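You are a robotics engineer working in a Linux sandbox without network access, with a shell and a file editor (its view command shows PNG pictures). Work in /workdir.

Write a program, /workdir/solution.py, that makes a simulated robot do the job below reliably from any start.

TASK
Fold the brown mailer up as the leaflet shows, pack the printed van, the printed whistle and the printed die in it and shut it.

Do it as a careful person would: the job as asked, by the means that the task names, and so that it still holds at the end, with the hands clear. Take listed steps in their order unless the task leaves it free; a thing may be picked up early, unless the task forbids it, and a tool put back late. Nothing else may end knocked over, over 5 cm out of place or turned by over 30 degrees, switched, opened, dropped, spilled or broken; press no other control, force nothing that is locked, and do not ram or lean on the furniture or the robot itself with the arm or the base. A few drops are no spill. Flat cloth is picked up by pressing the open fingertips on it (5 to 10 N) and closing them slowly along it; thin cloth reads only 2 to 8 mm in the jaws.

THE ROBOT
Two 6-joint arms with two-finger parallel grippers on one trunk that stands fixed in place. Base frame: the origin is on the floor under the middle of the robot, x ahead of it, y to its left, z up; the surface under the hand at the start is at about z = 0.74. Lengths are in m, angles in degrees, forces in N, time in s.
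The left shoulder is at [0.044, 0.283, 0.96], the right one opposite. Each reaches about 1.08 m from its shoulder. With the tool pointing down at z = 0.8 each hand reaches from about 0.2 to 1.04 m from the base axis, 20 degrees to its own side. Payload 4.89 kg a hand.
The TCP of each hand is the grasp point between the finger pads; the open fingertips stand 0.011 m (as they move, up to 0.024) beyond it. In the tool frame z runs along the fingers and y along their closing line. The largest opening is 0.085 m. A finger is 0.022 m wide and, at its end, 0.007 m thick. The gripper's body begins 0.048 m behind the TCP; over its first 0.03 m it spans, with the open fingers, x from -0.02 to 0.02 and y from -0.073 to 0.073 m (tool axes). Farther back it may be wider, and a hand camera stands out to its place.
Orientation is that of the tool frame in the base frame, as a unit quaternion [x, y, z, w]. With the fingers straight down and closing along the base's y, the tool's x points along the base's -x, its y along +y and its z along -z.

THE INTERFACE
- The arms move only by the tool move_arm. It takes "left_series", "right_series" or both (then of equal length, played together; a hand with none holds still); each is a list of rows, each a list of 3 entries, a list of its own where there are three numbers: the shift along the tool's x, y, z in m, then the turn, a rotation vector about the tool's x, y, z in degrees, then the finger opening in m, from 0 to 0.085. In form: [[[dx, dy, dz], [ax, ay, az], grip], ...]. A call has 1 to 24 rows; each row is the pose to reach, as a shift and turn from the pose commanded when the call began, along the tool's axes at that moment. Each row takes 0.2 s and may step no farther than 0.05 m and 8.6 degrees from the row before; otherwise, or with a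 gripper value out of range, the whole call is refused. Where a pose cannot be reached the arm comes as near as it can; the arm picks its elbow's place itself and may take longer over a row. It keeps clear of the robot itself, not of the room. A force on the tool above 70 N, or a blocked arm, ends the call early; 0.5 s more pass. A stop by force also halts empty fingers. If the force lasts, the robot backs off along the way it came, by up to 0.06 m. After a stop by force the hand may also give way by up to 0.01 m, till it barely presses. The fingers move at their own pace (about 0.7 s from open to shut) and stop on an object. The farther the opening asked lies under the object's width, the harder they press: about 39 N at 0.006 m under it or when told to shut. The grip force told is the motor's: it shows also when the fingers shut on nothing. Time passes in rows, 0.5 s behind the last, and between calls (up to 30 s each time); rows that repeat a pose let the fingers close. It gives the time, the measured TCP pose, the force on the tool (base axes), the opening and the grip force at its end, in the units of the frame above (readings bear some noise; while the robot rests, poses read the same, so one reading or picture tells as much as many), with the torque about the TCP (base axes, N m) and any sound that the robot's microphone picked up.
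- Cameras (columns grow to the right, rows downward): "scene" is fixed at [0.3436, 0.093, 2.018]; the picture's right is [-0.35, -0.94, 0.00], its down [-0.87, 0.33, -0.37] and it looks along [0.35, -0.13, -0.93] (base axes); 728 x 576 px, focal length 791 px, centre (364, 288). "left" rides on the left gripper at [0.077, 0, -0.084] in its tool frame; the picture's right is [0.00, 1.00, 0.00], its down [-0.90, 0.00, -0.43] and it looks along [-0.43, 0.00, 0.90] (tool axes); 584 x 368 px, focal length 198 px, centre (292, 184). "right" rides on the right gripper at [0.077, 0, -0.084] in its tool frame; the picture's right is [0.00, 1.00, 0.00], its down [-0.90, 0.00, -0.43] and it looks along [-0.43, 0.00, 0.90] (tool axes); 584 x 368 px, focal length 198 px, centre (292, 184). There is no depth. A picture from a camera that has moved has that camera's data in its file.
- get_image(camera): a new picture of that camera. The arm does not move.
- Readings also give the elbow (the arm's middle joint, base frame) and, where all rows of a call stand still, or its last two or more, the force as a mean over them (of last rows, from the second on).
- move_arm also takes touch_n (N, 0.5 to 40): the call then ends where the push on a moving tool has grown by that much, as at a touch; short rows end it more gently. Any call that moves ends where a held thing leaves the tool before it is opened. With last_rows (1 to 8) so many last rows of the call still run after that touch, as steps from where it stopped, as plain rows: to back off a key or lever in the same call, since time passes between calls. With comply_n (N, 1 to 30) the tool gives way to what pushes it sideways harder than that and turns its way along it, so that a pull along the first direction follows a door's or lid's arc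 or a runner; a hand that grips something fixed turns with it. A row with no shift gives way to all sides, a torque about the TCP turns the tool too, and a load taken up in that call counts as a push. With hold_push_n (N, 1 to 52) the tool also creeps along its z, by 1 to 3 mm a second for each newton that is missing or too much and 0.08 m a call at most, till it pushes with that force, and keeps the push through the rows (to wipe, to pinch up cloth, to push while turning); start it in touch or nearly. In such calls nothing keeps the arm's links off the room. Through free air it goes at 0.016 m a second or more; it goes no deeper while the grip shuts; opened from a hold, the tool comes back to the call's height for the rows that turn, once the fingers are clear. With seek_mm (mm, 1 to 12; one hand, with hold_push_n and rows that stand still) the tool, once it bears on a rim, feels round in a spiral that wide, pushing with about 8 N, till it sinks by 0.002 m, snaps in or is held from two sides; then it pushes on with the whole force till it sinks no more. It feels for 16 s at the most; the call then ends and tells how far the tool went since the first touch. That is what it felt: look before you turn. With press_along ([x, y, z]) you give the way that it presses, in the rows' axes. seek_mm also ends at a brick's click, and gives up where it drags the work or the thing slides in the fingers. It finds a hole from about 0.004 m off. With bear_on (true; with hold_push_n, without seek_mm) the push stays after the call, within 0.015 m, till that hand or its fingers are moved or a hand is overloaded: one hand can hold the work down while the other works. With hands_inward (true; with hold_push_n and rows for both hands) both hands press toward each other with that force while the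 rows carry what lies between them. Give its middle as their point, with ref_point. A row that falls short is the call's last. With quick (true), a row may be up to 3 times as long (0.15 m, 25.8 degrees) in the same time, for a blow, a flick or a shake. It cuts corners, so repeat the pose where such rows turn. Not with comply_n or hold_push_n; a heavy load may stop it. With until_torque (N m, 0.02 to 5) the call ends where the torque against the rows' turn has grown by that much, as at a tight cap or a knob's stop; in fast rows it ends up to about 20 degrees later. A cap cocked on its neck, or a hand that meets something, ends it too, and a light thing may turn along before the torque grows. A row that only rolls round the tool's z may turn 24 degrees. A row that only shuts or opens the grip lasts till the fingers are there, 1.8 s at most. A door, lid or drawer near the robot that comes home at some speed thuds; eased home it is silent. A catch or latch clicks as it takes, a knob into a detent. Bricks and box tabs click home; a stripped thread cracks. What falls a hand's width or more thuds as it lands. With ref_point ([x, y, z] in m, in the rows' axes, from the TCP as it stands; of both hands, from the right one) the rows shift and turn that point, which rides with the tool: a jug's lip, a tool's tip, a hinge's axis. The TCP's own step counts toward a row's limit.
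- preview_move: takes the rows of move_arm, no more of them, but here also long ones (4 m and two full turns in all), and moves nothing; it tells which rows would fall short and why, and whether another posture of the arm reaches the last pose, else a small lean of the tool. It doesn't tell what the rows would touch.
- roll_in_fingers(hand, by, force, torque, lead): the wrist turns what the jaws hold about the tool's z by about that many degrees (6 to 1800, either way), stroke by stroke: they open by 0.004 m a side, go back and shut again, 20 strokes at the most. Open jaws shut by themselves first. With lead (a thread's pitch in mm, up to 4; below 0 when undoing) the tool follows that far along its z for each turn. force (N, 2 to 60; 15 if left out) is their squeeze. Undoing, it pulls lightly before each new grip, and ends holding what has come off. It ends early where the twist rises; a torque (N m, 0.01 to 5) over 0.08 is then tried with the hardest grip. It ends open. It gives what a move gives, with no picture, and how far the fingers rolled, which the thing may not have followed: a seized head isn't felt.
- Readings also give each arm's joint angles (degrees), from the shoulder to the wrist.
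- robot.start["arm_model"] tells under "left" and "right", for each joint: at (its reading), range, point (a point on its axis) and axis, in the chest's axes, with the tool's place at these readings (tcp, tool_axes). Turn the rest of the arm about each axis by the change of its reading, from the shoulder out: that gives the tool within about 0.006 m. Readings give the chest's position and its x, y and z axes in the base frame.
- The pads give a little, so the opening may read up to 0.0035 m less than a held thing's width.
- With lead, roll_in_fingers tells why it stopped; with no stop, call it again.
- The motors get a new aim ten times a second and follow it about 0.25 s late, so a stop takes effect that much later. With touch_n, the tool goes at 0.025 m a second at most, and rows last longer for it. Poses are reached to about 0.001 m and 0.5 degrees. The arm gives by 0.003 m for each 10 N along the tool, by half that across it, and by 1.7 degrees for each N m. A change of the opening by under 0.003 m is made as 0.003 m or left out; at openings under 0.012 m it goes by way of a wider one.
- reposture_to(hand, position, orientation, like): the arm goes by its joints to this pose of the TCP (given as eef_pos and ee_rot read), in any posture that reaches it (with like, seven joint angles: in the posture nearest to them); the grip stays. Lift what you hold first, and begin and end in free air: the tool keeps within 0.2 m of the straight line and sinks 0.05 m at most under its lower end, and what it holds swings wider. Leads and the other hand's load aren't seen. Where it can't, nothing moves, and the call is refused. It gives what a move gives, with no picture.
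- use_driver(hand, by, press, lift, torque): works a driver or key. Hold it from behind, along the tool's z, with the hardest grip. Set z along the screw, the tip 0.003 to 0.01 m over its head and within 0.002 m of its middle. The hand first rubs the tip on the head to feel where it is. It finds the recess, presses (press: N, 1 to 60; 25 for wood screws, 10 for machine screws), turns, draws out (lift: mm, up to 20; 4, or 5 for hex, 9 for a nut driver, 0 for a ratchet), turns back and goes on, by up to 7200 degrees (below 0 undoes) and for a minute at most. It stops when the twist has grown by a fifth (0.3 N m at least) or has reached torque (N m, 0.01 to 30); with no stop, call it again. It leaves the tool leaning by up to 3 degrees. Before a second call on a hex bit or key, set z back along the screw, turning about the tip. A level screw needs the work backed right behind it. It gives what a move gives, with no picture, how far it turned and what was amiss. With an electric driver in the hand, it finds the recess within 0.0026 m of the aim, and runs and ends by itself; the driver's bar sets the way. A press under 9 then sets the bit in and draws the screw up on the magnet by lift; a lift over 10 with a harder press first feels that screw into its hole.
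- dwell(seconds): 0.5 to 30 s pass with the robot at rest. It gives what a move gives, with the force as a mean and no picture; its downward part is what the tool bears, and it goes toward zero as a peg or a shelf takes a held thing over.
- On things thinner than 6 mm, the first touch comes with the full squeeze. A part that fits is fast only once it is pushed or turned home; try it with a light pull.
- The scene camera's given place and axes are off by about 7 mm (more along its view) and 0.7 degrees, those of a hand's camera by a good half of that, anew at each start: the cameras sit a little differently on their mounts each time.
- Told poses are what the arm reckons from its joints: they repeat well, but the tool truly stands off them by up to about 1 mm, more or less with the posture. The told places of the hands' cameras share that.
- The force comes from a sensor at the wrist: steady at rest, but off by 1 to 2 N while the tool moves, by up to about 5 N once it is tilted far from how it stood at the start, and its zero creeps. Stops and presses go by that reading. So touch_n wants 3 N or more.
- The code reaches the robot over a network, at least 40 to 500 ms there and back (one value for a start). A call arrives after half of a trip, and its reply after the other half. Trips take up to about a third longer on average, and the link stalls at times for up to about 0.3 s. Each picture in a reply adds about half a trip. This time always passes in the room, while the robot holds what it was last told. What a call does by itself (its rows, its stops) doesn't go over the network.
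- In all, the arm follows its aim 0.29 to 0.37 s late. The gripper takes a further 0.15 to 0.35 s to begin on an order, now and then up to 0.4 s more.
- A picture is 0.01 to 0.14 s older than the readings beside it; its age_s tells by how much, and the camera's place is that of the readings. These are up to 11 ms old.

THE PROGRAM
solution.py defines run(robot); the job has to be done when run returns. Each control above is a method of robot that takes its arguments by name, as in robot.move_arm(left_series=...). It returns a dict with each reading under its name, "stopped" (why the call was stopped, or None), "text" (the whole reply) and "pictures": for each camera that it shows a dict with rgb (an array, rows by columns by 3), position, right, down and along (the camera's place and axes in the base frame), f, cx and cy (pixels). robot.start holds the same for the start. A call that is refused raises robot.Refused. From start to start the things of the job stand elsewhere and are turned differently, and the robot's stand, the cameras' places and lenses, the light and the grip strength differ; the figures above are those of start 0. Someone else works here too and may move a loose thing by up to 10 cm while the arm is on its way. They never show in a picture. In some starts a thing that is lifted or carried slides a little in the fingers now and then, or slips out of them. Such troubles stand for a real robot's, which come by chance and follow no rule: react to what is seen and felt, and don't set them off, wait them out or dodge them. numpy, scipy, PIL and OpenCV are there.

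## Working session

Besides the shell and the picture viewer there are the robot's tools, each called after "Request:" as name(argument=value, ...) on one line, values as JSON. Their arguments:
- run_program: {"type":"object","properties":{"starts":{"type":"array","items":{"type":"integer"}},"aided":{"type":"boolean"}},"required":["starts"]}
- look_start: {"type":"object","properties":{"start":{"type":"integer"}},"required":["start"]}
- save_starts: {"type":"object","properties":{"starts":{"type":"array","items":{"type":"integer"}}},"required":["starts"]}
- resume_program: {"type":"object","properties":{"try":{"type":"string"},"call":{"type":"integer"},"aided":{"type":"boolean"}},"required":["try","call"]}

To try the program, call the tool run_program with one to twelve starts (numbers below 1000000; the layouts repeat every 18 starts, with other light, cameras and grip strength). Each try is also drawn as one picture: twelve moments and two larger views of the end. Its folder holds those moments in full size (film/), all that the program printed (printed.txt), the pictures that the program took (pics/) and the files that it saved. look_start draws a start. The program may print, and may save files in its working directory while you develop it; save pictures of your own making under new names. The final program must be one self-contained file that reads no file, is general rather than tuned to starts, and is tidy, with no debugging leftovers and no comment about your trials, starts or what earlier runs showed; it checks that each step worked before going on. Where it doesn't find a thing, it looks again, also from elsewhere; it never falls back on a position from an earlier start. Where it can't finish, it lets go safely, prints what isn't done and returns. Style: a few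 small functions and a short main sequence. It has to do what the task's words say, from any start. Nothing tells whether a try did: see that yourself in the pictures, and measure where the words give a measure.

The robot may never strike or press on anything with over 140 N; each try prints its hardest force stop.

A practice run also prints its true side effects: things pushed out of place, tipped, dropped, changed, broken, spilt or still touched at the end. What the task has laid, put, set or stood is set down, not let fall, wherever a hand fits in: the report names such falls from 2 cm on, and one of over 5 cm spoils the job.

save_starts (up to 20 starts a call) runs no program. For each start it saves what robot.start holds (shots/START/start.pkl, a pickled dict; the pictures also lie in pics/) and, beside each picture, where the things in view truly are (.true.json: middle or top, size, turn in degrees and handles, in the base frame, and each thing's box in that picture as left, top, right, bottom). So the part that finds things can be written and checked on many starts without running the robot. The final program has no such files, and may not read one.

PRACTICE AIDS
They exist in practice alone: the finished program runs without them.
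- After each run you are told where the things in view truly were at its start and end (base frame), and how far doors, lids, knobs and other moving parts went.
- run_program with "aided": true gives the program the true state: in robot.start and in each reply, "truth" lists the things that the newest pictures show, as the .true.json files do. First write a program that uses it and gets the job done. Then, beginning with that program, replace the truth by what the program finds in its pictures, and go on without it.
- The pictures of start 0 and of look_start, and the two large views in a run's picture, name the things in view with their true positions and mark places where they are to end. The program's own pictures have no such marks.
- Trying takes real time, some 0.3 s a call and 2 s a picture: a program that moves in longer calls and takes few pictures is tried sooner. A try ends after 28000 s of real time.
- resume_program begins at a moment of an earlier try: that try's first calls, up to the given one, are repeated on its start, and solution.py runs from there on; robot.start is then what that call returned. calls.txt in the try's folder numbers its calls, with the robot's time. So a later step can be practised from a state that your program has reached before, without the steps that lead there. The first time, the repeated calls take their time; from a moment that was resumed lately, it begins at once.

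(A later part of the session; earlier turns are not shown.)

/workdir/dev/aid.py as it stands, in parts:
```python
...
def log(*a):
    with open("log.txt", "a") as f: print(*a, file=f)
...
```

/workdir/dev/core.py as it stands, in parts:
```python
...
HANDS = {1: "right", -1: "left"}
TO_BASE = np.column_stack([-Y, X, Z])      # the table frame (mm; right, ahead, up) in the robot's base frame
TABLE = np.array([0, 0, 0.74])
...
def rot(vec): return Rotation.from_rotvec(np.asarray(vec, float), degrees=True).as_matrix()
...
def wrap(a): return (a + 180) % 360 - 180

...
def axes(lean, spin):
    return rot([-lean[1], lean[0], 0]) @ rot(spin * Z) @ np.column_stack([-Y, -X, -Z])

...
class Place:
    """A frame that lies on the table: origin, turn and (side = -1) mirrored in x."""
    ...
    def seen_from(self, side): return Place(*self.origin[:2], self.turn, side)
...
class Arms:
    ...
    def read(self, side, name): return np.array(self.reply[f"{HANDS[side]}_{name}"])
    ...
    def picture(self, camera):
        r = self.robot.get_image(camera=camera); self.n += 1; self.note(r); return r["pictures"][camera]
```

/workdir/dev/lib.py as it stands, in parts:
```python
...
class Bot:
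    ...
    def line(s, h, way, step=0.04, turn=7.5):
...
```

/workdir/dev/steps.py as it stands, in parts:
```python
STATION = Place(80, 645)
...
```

View /workdir/v/a.png

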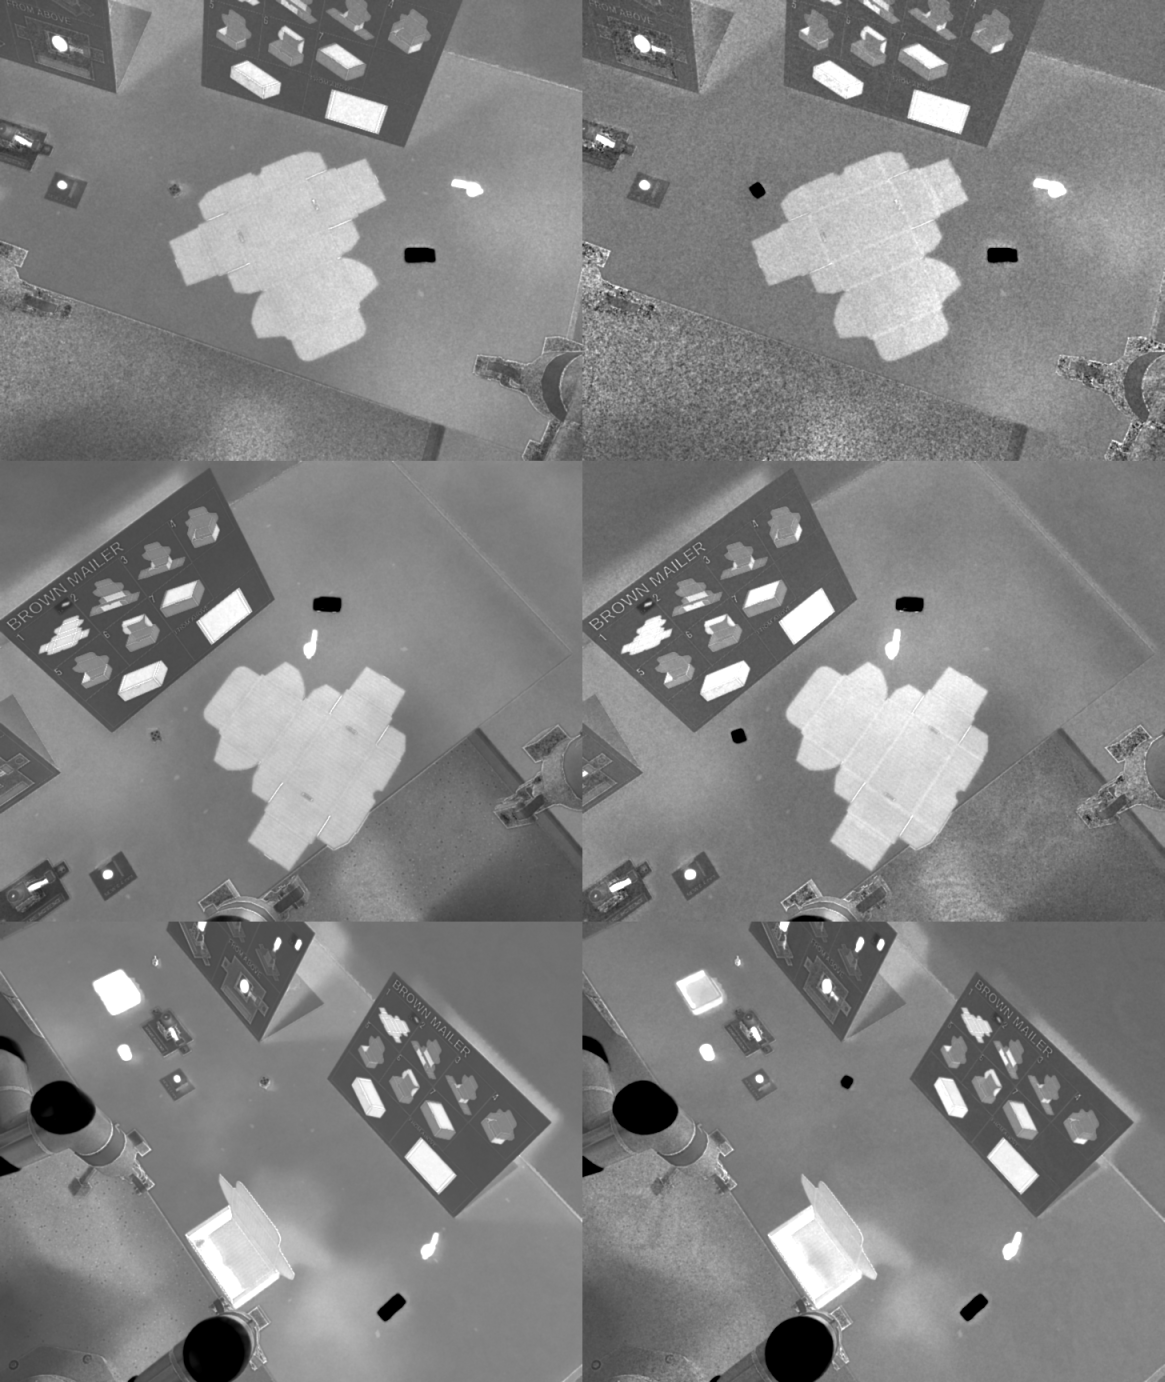

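```bash
cd /workdir; cat > dev/vision.py <<'E'
from scipy.optimize import least_squares
from scipy.ndimage import map_coordinates

def both_sides(name, parent, x, outline):
    return {(name, s): ((parent, s) if parent in ("outer", "top") else parent, s * x * X, -s * Y, np.array(outline) * (s, 1)) for s in HANDS}

def mirrored(half):
    return np.array(half + [(-x, y) for x, y in half[::-1]])

# The panels of the flat blank: the panel that each hangs on, a point on its crease, the crease's axis, its outline.
PANELS = {
    "floor": (None, 0 * X, X, mirrored([(83.3, -51.5), (83.3, 51.5)])),
    "front": ("floor", -51.5 * Y, -X, mirrored([(80, -108.5), (80, -51.5)])),
    "back": ("floor", 51.5 * Y, X, mirrored([(80, 51.5), (80, 109.5)])),
    "lid": ("back", 109.5 * Y, X, mirrored([(72, 109.5), (72, 209)])),
    "tuck": ("lid", 209 * Y, X, mirrored([(66.5, 209), (66.5, 245), (61, 255.5), (50, 260.5)])),
    **both_sides("front ear", "front", 80, [(80, -54.5), (126.5, -55.5), (126.5, -91), (101, -105), (80, -107)]),
    **both_sides("back ear", "back", 80, [(80, 54.5), (126.5, 55.5), (126.5, 92), (101, 106), (80, 108)]),
    **both_sides("outer", "floor", 83.3, [(83.3, -53), (141.3, -53), (141.3, 53), (83.3, 53)]),
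    **both_sides("top", "outer", 141.3, [(141.3, -51), (148.1, -51), (148.1, 51), (141.3, 51)]),
    **both_sides("inner", "top", 148.1, [(148.1, -49), (204.5, -46), (204.5, 46), (148.1, 49)]),
    **both_sides("wing", "lid", 72, [(72, 111.5), (85, 116), (100, 128), (119.5, 153), (119.5, 186), (72, 202)])}

def panel_corners(folds):
    """The corners of both faces of each panel in the mailer's frame, for the given angles of the creases."""
    frames, corners = {None: (np.eye(3), 1.5 * Z)}, []
    for name, (parent, point, axis, outline) in PANELS.items():
        (R0, t0), R = frames[parent], rot(axis * folds.get(name, 0))
        R, t = frames[name] = R0 @ R, t0 + R0 @ (point - R @ point)
        corners.append(np.array([(x, y, z) for z in (-1.5, 1.5) for x, y in outline]) @ R.T + t)
    return corners

class View:
    """One picture. `error` is how its camera truly sits on its mount: a shift and a turn in the camera's axes."""
    def __init__(self, camera, picture, error):
        self.camera, self.error, self.f = camera, error, picture["f"]
        self.eye = (np.array(picture["position"]) - TABLE) @ TO_BASE * 1000
        self.axes = TO_BASE.T @ np.column_stack([picture[k] for k in ("right", "down", "along")])
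        self.centre = np.array([picture["cx"], picture["cy"]]) - 0.5
        self.logs = np.log(cv2.GaussianBlur(np.float32(picture["rgb"]), (0, 0), 0.7) + 8)
        self.brown = self.logs @ np.float32([2, -1, -1])

    def pixels(self, points, error=None):
        error = self.error if error is None else error
        q = ((points - self.eye) @ self.axes - error[:3]) @ rot(error[3:])
        return self.centre + self.f * q[..., :2] / np.maximum(q[..., 2:], 20)

    def points(self, pixels, height):
        eye = self.eye + self.axes @ self.error[:3]
        rays = np.c_[(pixels - self.centre) / self.f, np.ones(len(pixels))] @ (self.axes @ rot(self.error[3:])).T
        return eye + rays * (height - eye[2]) / rays[:, 2:]

    def sample(self, image, pixels):
        return map_coordinates(image, [pixels[..., 1], pixels[..., 0]], order=1, cval=np.nan)

def silhouette(view, corners):
    """Spots along the outline that the panels show in a view: their weights on the corners, outward normals and panels."""
    cover, spots, first, count = np.zeros(view.brown.shape, np.uint8), [], 0, sum(map(len, corners))
    for panel, points in enumerate(corners):
        pixels = view.pixels(points)
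        hull = cv2.convexHull(np.float32(pixels), returnPoints=False)[:, 0]
        cv2.fillConvexPoly(cover, np.int32(pixels[hull] * 8), 1, shift=3)
        for a, b in zip(hull, np.roll(hull, -1)):
            edge, n = pixels[b] - pixels[a], int(np.linalg.norm(points[b] - points[a]) / 6)
            for t in (np.arange(n) + 0.5) / max(n, 1):
                weights = np.zeros(count)
                weights[[first + a, first + b]] = 1 - t, t
                spots.append((weights, np.array([edge[1], -edge[0]]) / (np.linalg.norm(edge) + 1e-9), panel))
        first += len(points)
    weights, normals, panels = map(np.array, zip(*spots))
    pixels = view.pixels(weights @ np.vstack(corners))
    free = np.all([view.sample(np.float32(cover), pixels + k * normals) == 0 for k in (3, 5)], axis=0)
    return weights[free], normals[free], panels[free], pixels[free]

def card_edges(view, pixels, normals, search):
    """How far out along each normal the brown of the card ends (nan where no such edge shows)."""
    steps = np.arange(-search - 2, search + 2.1, 0.5)
    profile = view.sample(view.brown, pixels[:, None] + steps[:, None] * normals[:, None])
    drop = np.nan_to_num(sliding_window_view(profile, 9, axis=1) @ np.array([1, 2, 2, 1, 0, -1, -2, -2, -1]) / 6)
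    best = np.clip(drop.argmax(1), 1, drop.shape[1] - 2)
    before, peak, after = (drop[np.arange(len(drop)), best + k] for k in (-1, 0, 1))
    offset = steps[best + 4] + 0.25 * (after - before) / np.maximum(2 * peak - before - after, 1e-6)
    return np.where((peak > 0.12) & (peak >= np.maximum(before, after)), offset, np.nan)

def fit_mailer(views, box, folds, loose=(), searches=(14, 9, 6, 4, 3), calibrate=False):
    """Fits the mailer's place, the loose creases and, if asked, the cameras' errors to the outlines in the views."""
    cameras = {view.camera: view.error for view in views} if calibrate else {}
    spread = np.r_[100, 100, 100, [15] * len(loose), *[CAMERA_SPREAD * (1 if c == "scene" else 0.6) for c in cameras]]
    prior = np.r_[box.origin[:2], box.turn, [folds.get(name, 0) for name in loose], np.zeros(6 * len(cameras))]
    x = np.r_[prior[:3 + len(loose)], *cameras.values()]

    def unpack(x):
        for error, value in zip(cameras.values(), x[3 + len(loose):].reshape(-1, 6)):
            error[:] = value
        angles = {**folds, **dict(zip(loose, x[3:]))}
        return angles, [Place(*x[:3]).point(corners) for corners in panel_corners(angles)]

    def misses(x):
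        corners = np.vstack(unpack(x)[1])
        return [((view.pixels(w @ corners) - p) * n).sum(1) - found for view, (w, n, _, p), found in zip(views, spots, edges)]

    def cost(x):
        miss = np.nan_to_num(np.concatenate(misses(x))) / scale
        return np.r_[scale * np.sign(miss) * np.sqrt(np.log1p(miss ** 2)) / 1.5, (x - prior) / spread]

    for search in searches:
        spots = [silhouette(view, unpack(x)[1]) for view in views]
        edges = [card_edges(view, p, n, search) for view, (_, n, _, p) in zip(views, spots)]
        scale = search / 4
        x = least_squares(cost, x, x_scale=np.minimum(spread, 3), max_nfev=8).x
    good, panels = np.abs(np.nan_to_num(np.concatenate(misses(x)), nan=9)) < 1.8, np.concatenate([s[2] for s in spots])
    match = {name: good[panels == k].mean() for k, name in enumerate(PANELS) if (panels == k).sum() > 3}
    fit_mailer.last = spots, misses(x)
    return Place(*x[:3]), unpack(x)[0], {**match, "all": good.mean()}

def search_mailer(view, folds, turns):
    """The rough place of the mailer: where its shape is brownest against a rim round it, on a map of the table."""
    cell, corner = 4, np.array([-560, 280, 0])
    grid = corner + cell * np.stack([*np.meshgrid(np.arange(300), np.arange(270)), np.zeros((270, 300))], -1)
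    brown = view.sample(view.brown, view.pixels(grid))
    brown = np.float32(np.clip(np.nan_to_num(brown - np.nanmedian(brown[80:200, 80:250])), -0.1, 0.6))
    best = (-1, None)
    for turn in turns:
        shape = np.zeros((161, 161), np.uint8)
        for corners in panel_corners(folds):
            seen = view.points(view.pixels(Place(*STATION.origin[:2], turn).point(corners)), 0) - STATION.origin
            cv2.fillConvexPoly(shape, cv2.convexHull(np.int32(seen[:, :2] / cell + 80.5)), 1)
        rim = cv2.dilate(shape, np.ones((11, 11))) - shape
        score = cv2.filter2D(brown, -1, np.float32(shape / shape.sum() - rim / rim.sum()), borderType=cv2.BORDER_CONSTANT)
        _, top, _, (column, row) = cv2.minMaxLoc(score)
        if top > best[0]:
            best = top, Place(corner[0] + cell * column, corner[1] + cell * row, turn)
    return best[1]
from numpy.lib.stride_tricks import sliding_window_view
CAMERA_SPREAD = np.array([5, 5, 9, 0.6, 0.6, 0.6])
E
cat > dev/vt.py <<'E'
import sys, glob, json, time, pickle
exec(open("/workdir/dev/core.py").read()); exec(open("/workdir/dev/vision.py").read()); STATION = Place(80, 645)
np.set_printoptions(suppress=True, linewidth=200, precision=1)
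def load(f, error=None):
    j = json.load(open(f[:-4] + ".json")); j["rgb"] = cv2.imread(f)[..., ::-1].copy()
    v = View(f[:-4].split("_")[-1], j, np.zeros(6) if error is None else error); v.rgb = j["rgb"]; return v
def things(n): return {t["name"]: t for t in json.load(open(f"/workdir/shots/{n}/pics/000_scene.true.json"))["things"]}
def place(m): return Place(-m["centre"][1] * 1000, m["centre"][0] * 1000, wrap(m["yaw"] + 90))
def draw(views, zoom=2):
    out = []
    for v, (w, n, pan, p), m in zip(views, *fit_mailer.last):
        im = cv2.resize(v.rgb, None, fx=zoom, fy=zoom, interpolation=cv2.INTER_CUBIC)
        for q, e in zip(p, m): cv2.circle(im, tuple(np.int32((q + 0.5) * zoom)), 1, (255, 0, 0) if np.isnan(e) else (0, 255, 0) if abs(e) < 1.8 else (0, 0, 255), -1)
        out.append(im[..., ::-1])
    return out
E
cat > /tmp/a.py <<'E'
exec(open("/workdir/dev/vt.py").read())
for n in range(18):
    t0 = time.time(); v = load(f"shots/{n}/pics/000_scene.png"); T = place(things(n)["brown mailer"])
    b0 = search_mailer(v, {}, range(-180, 180, 5)); t1 = time.time()
    b, _, m = fit_mailer([v], b0, {}, calibrate=True)
    vs = [load(f"shots/{n}/pics/000_{c}.png") for c in ("scene", "left", "right")]
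    b2, _, m2 = fit_mailer(vs, b, {}, calibrate=True)
    d = lambda b: np.r_[(b.origin - T.origin)[:2], wrap(b.turn - T.turn)]
    print(n, d(b0), d(b), round(m["all"], 2), d(b2), round(m2["all"], 2), [round(np.nanmedian(np.abs(e)), 2) for e in fit_mailer.last[1]], vs[0].error, round(t1 - t0, 1), round(time.time() - t1, 1))
E
python /tmp/a.py
```

```text
0 [-10.  13.   1.] [-10.    8.8  -0.1] 0.97 [-0.8  2.8 -0.4] 0.95 [np.float64(0.31), np.float64(0.23), np.float64(0.18)] [ 1.8  0.2 -5.9 -0.1  0.5  0.2] 0.4 0.8
1 [ 1. -4.  1.] [ 0.3 -7.6 -0.3] 0.97 [2.1 0.4 0.1] 0.94 [np.float64(0.28), np.float64(0.21), np.float64(0.23)] [ 0.8 -1.4  8.3  0.1  0.1 -0.3] 0.3 0.8
2 [-2.  5.  2.] [ 0.7  4.  -0.2] 0.99 [-1.5  0.7 -0.2] 0.88 [np.float64(0.3), np.float64(0.2), np.float64(0.26)] [-1.3  0.5 -0.1 -0.2  0.  -0. ] 0.3 0.8
3 [15.  9.  1.] [12.   7.1 -0.2] 0.98 [ 0.6 -1.7  0.1] 0.88 [np.float64(0.34), np.float64(0.2), np.float64(0.2)] [-1.6  4.2 -2.3 -0.7 -0.2 -0.2] 0.3 0.8
4 [8. 8. 1.] [ 7.2 -3.   0.3] 0.98 [ 3.4 -0.1  0.1] 0.93 [np.float64(0.41), np.float64(0.22), np.float64(0.27)] [-1.6  2.5 23.9 -0.5  0.   0.1] 0.3 0.9
5 [ 5. -5. -2.] [ 2.4 -6.8  0.2] 0.97 [-2.2 -2.1  0.4] 0.9 [np.float64(0.39), np.float64(0.19), np.float64(0.2)] [-0.8 -1.   8.8  0.4 -0.3 -0.1] 0.3 0.9
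6 [ 1.  2. -2.] [ 2.1 -3.6  0.5] 0.95 [-2.9  0.1  0.5] 0.88 [np.float64(0.26), np.float64(0.21), np.float64(0.22)] [-1.2 -0.6 -0.3 -0.1 -0.4 -0. ] 0.3 0.8
7 [  4. -16.   1.] [ 4.3 -1.3  0.1] 0.9 [-2.5 -1.3  0.1] 0.86 [np.float64(0.42), np.float64(0.36), np.float64(0.33)] [-1.3 -0.2 10.   0.8  0.2 -0.2] 0.3 1.0
8 [-3. -8.  3.] [  0.6 -10.    0.6] 0.98 [ 4.6 -2.   0.4] 0.94 [np.float64(0.27), np.float64(0.19), np.float64(0.18)] [ 1.5 -1.3  6.   0.2  0.5  0. ] 0.3 0.8
9 [11. 29.  3.] [ 8.4 22.   0.8] 0.98 [-1.6  1.3  0.4] 0.89 [np.float64(0.33), np.float64(0.19), np.float64(0.11)] [-4.4  4.6  3.1 -0.9 -0.9  0.5] 0.4 0.9
10 [ 5. -4. -1.] [-2.9 -0.8 -0.7] 0.97 [-0.6 -3.4 -0.4] 0.9 [np.float64(0.39), np.float64(0.25), np.float64(0.25)] [ 0.1 -0.6 -9.1  0.3 -0.2 -0.3] 0.3 0.9
11 [  3. -19.  -1.] [  4.6 -11.1   1. ] 0.89 [0.9 0.3 0.7] 0.9 [np.float64(0.2), np.float64(0.25), np.float64(0.23)] [ 1.2 -2.6 -1.7  0.6  0.5  0.2] 0.3 0.9
12 [-17.   3.  -1.] [-14.9   3.    1.2] 0.97 [-1.9  0.6 -0.4] 0.91 [np.float64(0.29), np.float64(0.24), np.float64(0.19)] [  2.1   0.8 -11.3  -0.1   0.6   1.4] 0.4 0.9
13 [-3.  2.  2.] [ 0.2 -0.7  0.5] 0.97 [-3.3 -1.3  0.4] 0.89 [np.float64(0.34), np.float64(0.24), np.float64(0.18)] [-0.9  1.1  8.6 -0.1  0.1  0. ] 0.3 0.9
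14 [-16.   2.   1.] [-13.9  -0.9   0.1] 0.98 [-2.2  3.4  0.3] 0.92 [np.float64(0.28), np.float64(0.24), np.float64(0.22)] [ 2.6 -1.5  3.9  0.1  0.8 -0.3] 0.3 0.8
15 [ 3. -1.  1.] [ 5.  -3.2 -0.1] 0.92 [-0.4 -1.4  0.3] 0.89 [np.float64(0.33), np.float64(0.24), np.float64(0.17)] [-1.2 -0.4 -9.5 -0.  -0.2 -0.4] 0.4 0.9
16 [15. 25.  0.] [16.1 14.8 -0.3] 0.98 [1.7 1.8 0.1] 0.89 [np.float64(0.32), np.float64(0.2), np.float64(0.18)] [-2.5  1.9  3.4 -0.6 -0.7 -0.3] 0.4 0.9
17 [-7. -4. -2.] [-2.8 -3.5 -0.1] 0.96 [-0.6 -3.8  0.1] 0.87 [np.float64(0.36), np.float64(0.26), np.float64(0.23)] [ 0.5  0.6  6.4 -0.1  0.2 -0.2] 0.4 0.9
```

```bash
cd /workdir; cat > /tmp/a.py <<'E'
exec(open("/workdir/dev/vt.py").read())
tiles = []
for n in range(18):
    v = load(f"shots/{n}/pics/000_scene.png"); b = fit_mailer([v], search_mailer(v, {}, range(-180, 180, 5)), {}, calibrate=True)[0]
    vs = [load(f"shots/{n}/pics/000_{c}.png") for c in ("scene", "left", "right")]
    b, _, m = fit_mailer(vs, b, {}, calibrate=True)
    xs, ys = np.meshgrid(np.arange(-500, 750, 3.), np.arange(1300, 480, -3.)); uv = np.float32(vs[0].pixels(np.dstack([xs, ys, 0 * xs])))
    im = cv2.remap(v.rgb, uv[..., 0], uv[..., 1], cv2.INTER_LINEAR); im = np.uint8(np.clip(im * (150 / np.median(im[100:200, 100:300])), 0, 255))
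    for x in (-335, 0, 570, 620): cv2.line(im, ((x + 500) // 3, 0), ((x + 500) // 3, 999), (0, 0, 255), 1)
    for y in (585, 1000, 1100): cv2.line(im, (0, (1300 - y) // 3), (999, (1300 - y) // 3), (255, 0, 0), 1)
    cv2.putText(im, str(n), (5, 265), 0, 0.7, (255, 255, 0), 2); tiles.append(im)
tiles += [0 * im] * 2
cv2.imwrite("v/a.png", np.vstack([np.hstack(tiles[i:i + 4]) for i in range(0, 20, 4)])[..., ::-1])
E
python /tmp/a.py
```

```text
(no output)
```

View /workdir/v/a.png

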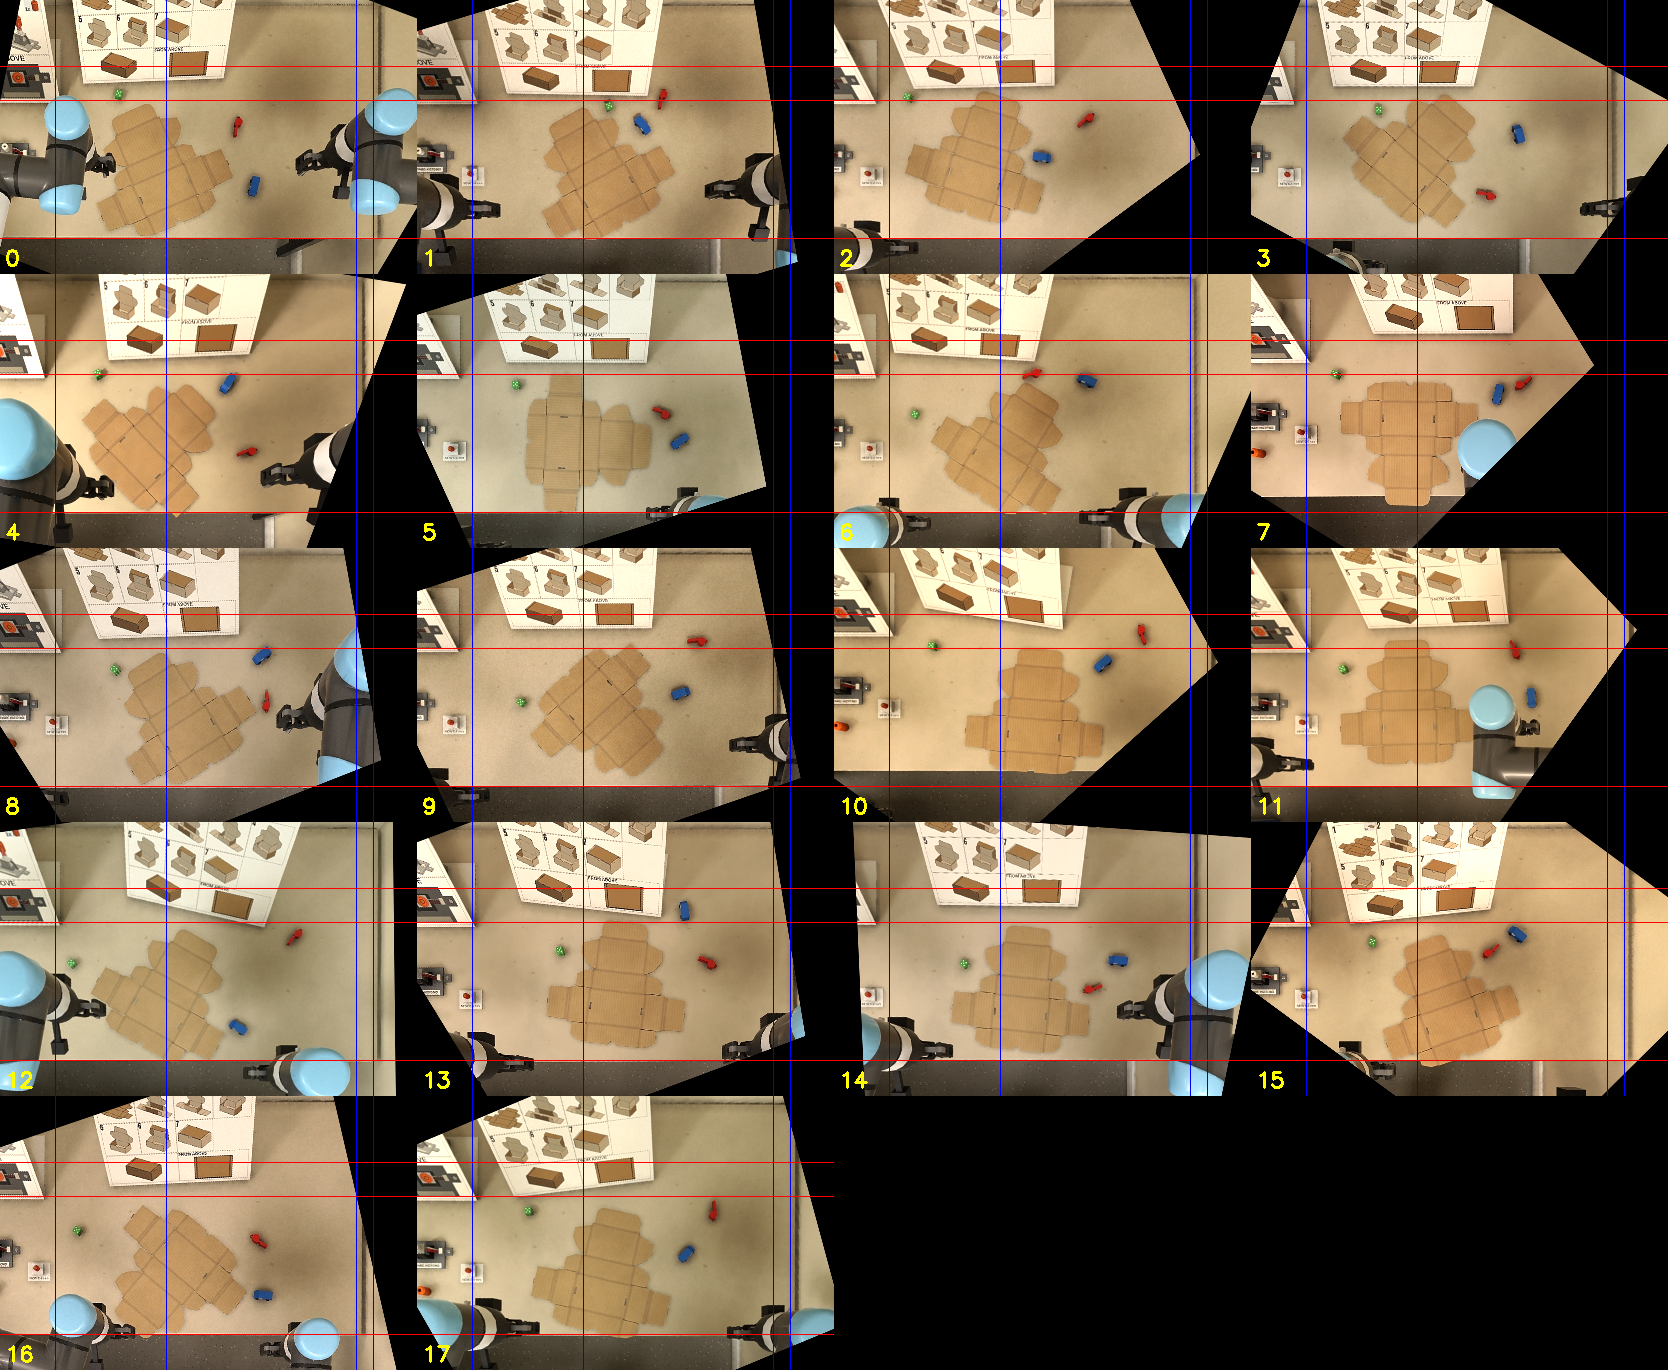

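```bash
cd /workdir; cat > /tmp/a.py <<'E'
exec(open("/workdir/dev/vt.py").read())
e = np.zeros(6); vs = [load(f, e) for f in sorted(glob.glob("runs/014_start11/pics/*_right.png"))]
for v in vs: print(v.eye, v.axes[:, 2].round(2) * 100)
b, _, m = fit_mailer(vs, Place(-27, 763, 1), {}, calibrate=True); print(b.origin, b.turn, e, m["all"], [round(float(np.nanmedian(np.abs(x))), 2) for x in fit_mailer.last[1]])
res = 0.35; xs, ys = np.meshgrid(np.arange(-10, 220, res), np.arange(270, -120, -res)); acc = []
for v in vs:
    for s in (1, -1):
        uv = v.pixels(b.seen_from(s).point(np.dstack([xs, ys, 0 * xs + 3]))); acc.append(np.dstack([v.sample(np.float32(v.rgb[..., k]), uv) for k in range(3)]))
im = np.uint8(np.clip(np.nan_to_num(np.nanmedian(acc, 0)) * 1.4, 0, 255))
for name, (_, _, _, o) in PANELS.items():
    for p in o: cv2.circle(im, (int((p[0] + 10) / res), int((270 - p[1]) / res)), 2, (0, 0, 255), -1)
cv2.imwrite("v/a.png", im[..., ::-1])
for pair in ((0, 1), (0, 4), (2, 5), (3, 7), (0, 8)):
    e[:] = 0; b, _, m = fit_mailer([vs[i] for i in pair], Place(-27, 763, 1), {}, calibrate=True); print(pair, b.origin, round(b.turn, 2), e)
E
python /tmp/a.py 2>&1 | grep -v Warn
```

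```text
[301.9 629.9 356.2] [ -0.  43. -90.]
[ 59.3 752.7 287.9] [ -0.  13. -99.]
[ 50.8 751.3 289.8] [ -0.  15. -99.]
[ 82.9 729.1 205.5] [ -1.  18. -98.]
[ 50.4 813.8 192.9] [ -1.  38. -92.]
[ 64.1 690.3 208. ] [  -0.    9. -100.]
[108.2 826.2 238.6] [-43.  -1. -90.]
[ 29.5 901.3 238.5] [  1. -43. -90.]
[  2.9 898.4 238.6] [ 11. -42. -90.]
[-27.8 763.4   0. ] 1.606372508061881 [ 1.5  0.7 -1.1  0.2  0.5  0.3] 0.8586533110740122 [0.29, 0.33, 0.34, 0.49, 0.42, 0.45, 0.31, 0.46, 0.46]
(0, 1) [-25.8 764.1   0. ] 1.59 [ 0.   1.4 -1.4  0.2  0.4  0.3]
(0, 4) [-25.9 763.9   0. ] 1.67 [-0.   0.6 -1.2  0.1  0.5  0.3]
(2, 5) [-26.3 761.6   0. ] 1.86 [-0.  -0.2 -1.8  0.3  0.5  0. ]
(3, 7) [-27.8 762.9   0. ] 1.73 [ 1.6 -0.2 -0.9  0.   0.5  0.2]
(0, 8) [-27.4 763.1   0. ] 1.75 [ 1.4 -0.2 -1.   0.   0.5  0.2]
```

View /workdir/v/a.png

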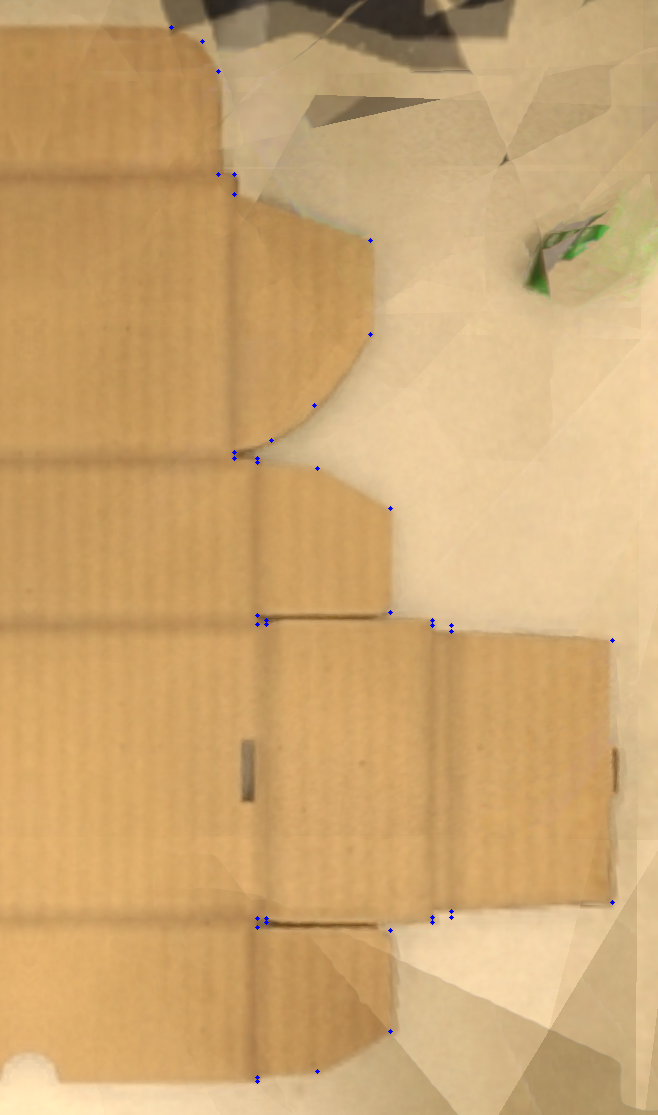

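```bash
cd /workdir; cat > /tmp/a.py <<'E'
exec(open("/workdir/dev/vt.py").read())
np.set_printoptions(precision=2)
tiles = {k: [] for k in ("van", "whistle", "die")}; stats = {k: [] for k in ("van", "whistle", "die", "table", "card")}
for n in range(18):
    for c in ("scene", "left", "right"):
        v = load(f"shots/{n}/pics/000_{c}.png"); T = {t["name"]: t for t in json.load(open(f"shots/{n}/pics/000_{c}.true.json"))["things"]}
        for k in tiles:
            t = T.get("printed " + k)
            if not t: continue
            key = [x for x in t if "box" in x][0]; l, u, r, d = t[key]; cx, cy = int((l + r) / 2), int((u + d) / 2)
            if min(cx, cy) < 26 or cx > v.rgb.shape[1] - 26 or cy > v.rgb.shape[0] - 26: continue
            L = v.logs[cy - 2:cy + 3, cx - 2:cx + 3].reshape(-1, 3); stats[k].append(np.median(np.c_[L[:, 0] - L[:, 1], L[:, 1] - L[:, 2]], 0))
            if c == "scene" or max(r - l, d - u) > 28: tiles[k].append((max(r - l, d - u), cv2.resize(v.rgb[cy - 26:cy + 26, cx - 26:cx + 26], None, fx=3, fy=3, interpolation=cv2.INTER_CUBIC)))
        if c == "scene":
            b = place(things(n)["brown mailer"])
            for k, p in (("card", b.point((0, 0, 0))), ("table", np.array([-270, 700, 0]))):
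                x, y = np.int32(v.pixels(p)); L = v.logs[y - 4:y + 5, x - 4:x + 5].reshape(-1, 3)
                if len(L): stats[k].append(np.median(np.c_[L[:, 0] - L[:, 1], L[:, 1] - L[:, 2]], 0))
for k, s in stats.items(): print(k, len(s), "R-G", np.percentile(np.array(s)[:, 0], [0, 10, 50, 90, 100]), "G-B", np.percentile(np.array(s)[:, 1], [0, 10, 50, 90, 100]))
cv2.imwrite("v/a.png", np.vstack([np.hstack([t[1] for t in sorted(ts, key=lambda t: -t[0])[:8]]) for ts in tiles.values()])[..., ::-1])
E
python /tmp/a.py 2>&1 | grep -v Warn
```

```text
Traceback (most recent call last):
  File "/tmp/a.py", line 10, in <module>
    key = [x for x in t if "box" in x][0]; l, u, r, d = t[key]; cx, cy = int((l + r) / 2), int((u + d) / 2)
          ~~~~~~~~~~~~~~~~~~~~~~~~~~~~^^^
IndexError: list index out of range
```

View /workdir/v/a.png

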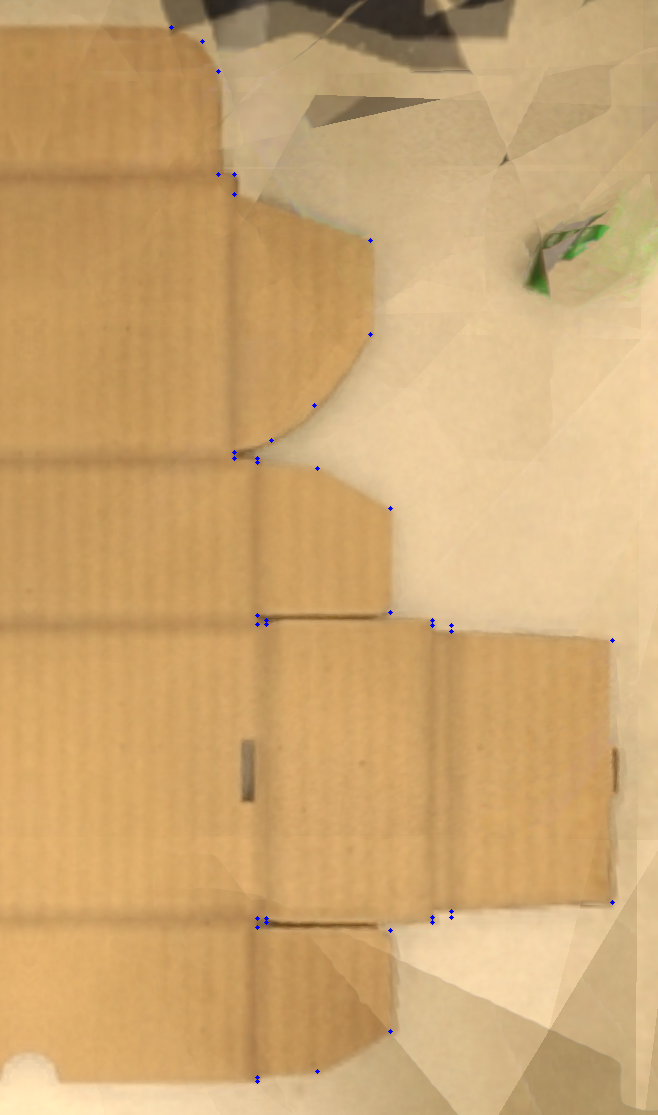

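```bash
cd /workdir; python - <<'E'
import json; print([t for t in json.load(open("shots/0/pics/000_scene.true.json"))["things"] if "van" in t["name"]])
E
sed -i 's/key = \[x for x in t if "box" in x\]\[0\]/key = [x for x in t if isinstance(t[x], list) and len(t[x]) == 4 and not isinstance(t[x][0], (list, dict))][0]/' /tmp/a.py; python /tmp/a.py 2>&1 | grep -v Warn
```

```text
[{'name': 'printed van', 'centre': [0.736, -0.26, 0.75], 'size': [0.054, 0.027, 0.02], 'yaw': 167.0, 'tilt': 0, 'foot_top_z': [0.74, 0.76], 'box': [455, 277, 475, 311]}]
Traceback (most recent call last):
  File "/tmp/a.py", line 10, in <module>
    key = [x for x in t if isinstance(t[x], list) and len(t[x]) == 4 and not isinstance(t[x][0], (list, dict))][0]; l, u, r, d = t[key]; cx, cy = int((l + r) / 2), int((u + d) / 2)
          ~~~~~~~~~~~~~~~~~~~~~~~~~~~~~~~~~~~~~~~~~~~~~~~~~~~~~~~~~~~~~~~~~~~~~~~~~~~~~~~~~~~~~~~~~~~~~~~~~~~~~^^^
IndexError: list index out of range
```

```bash
cd /workdir; sed -i 's/if not t: continue/if not t or "box" not in t: continue/' /tmp/a.py; python /tmp/a.py 2>&1 | grep -v Warn
```

```text
van 50 R-G [-0.71 -0.66 -0.57 -0.45 -0.16] G-B [-0.54 -0.52 -0.48 -0.43 -0.2 ]
whistle 50 R-G [0.99 1.14 1.29 1.45 1.59] G-B [0.19 0.23 0.28 0.34 0.39]
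die 47 R-G [-0.55 -0.52 -0.42 -0.34 -0.3 ] G-B [0.48 0.55 0.67 0.8  0.85]
table 18 R-G [-0.25 -0.01  0.12  0.16  0.17] G-B [-0.1   0.12  0.2   0.27  0.29]
card 18 R-G [0.16 0.19 0.24 0.28 0.29] G-B [0.34 0.37 0.42 0.47 0.5 ]
```

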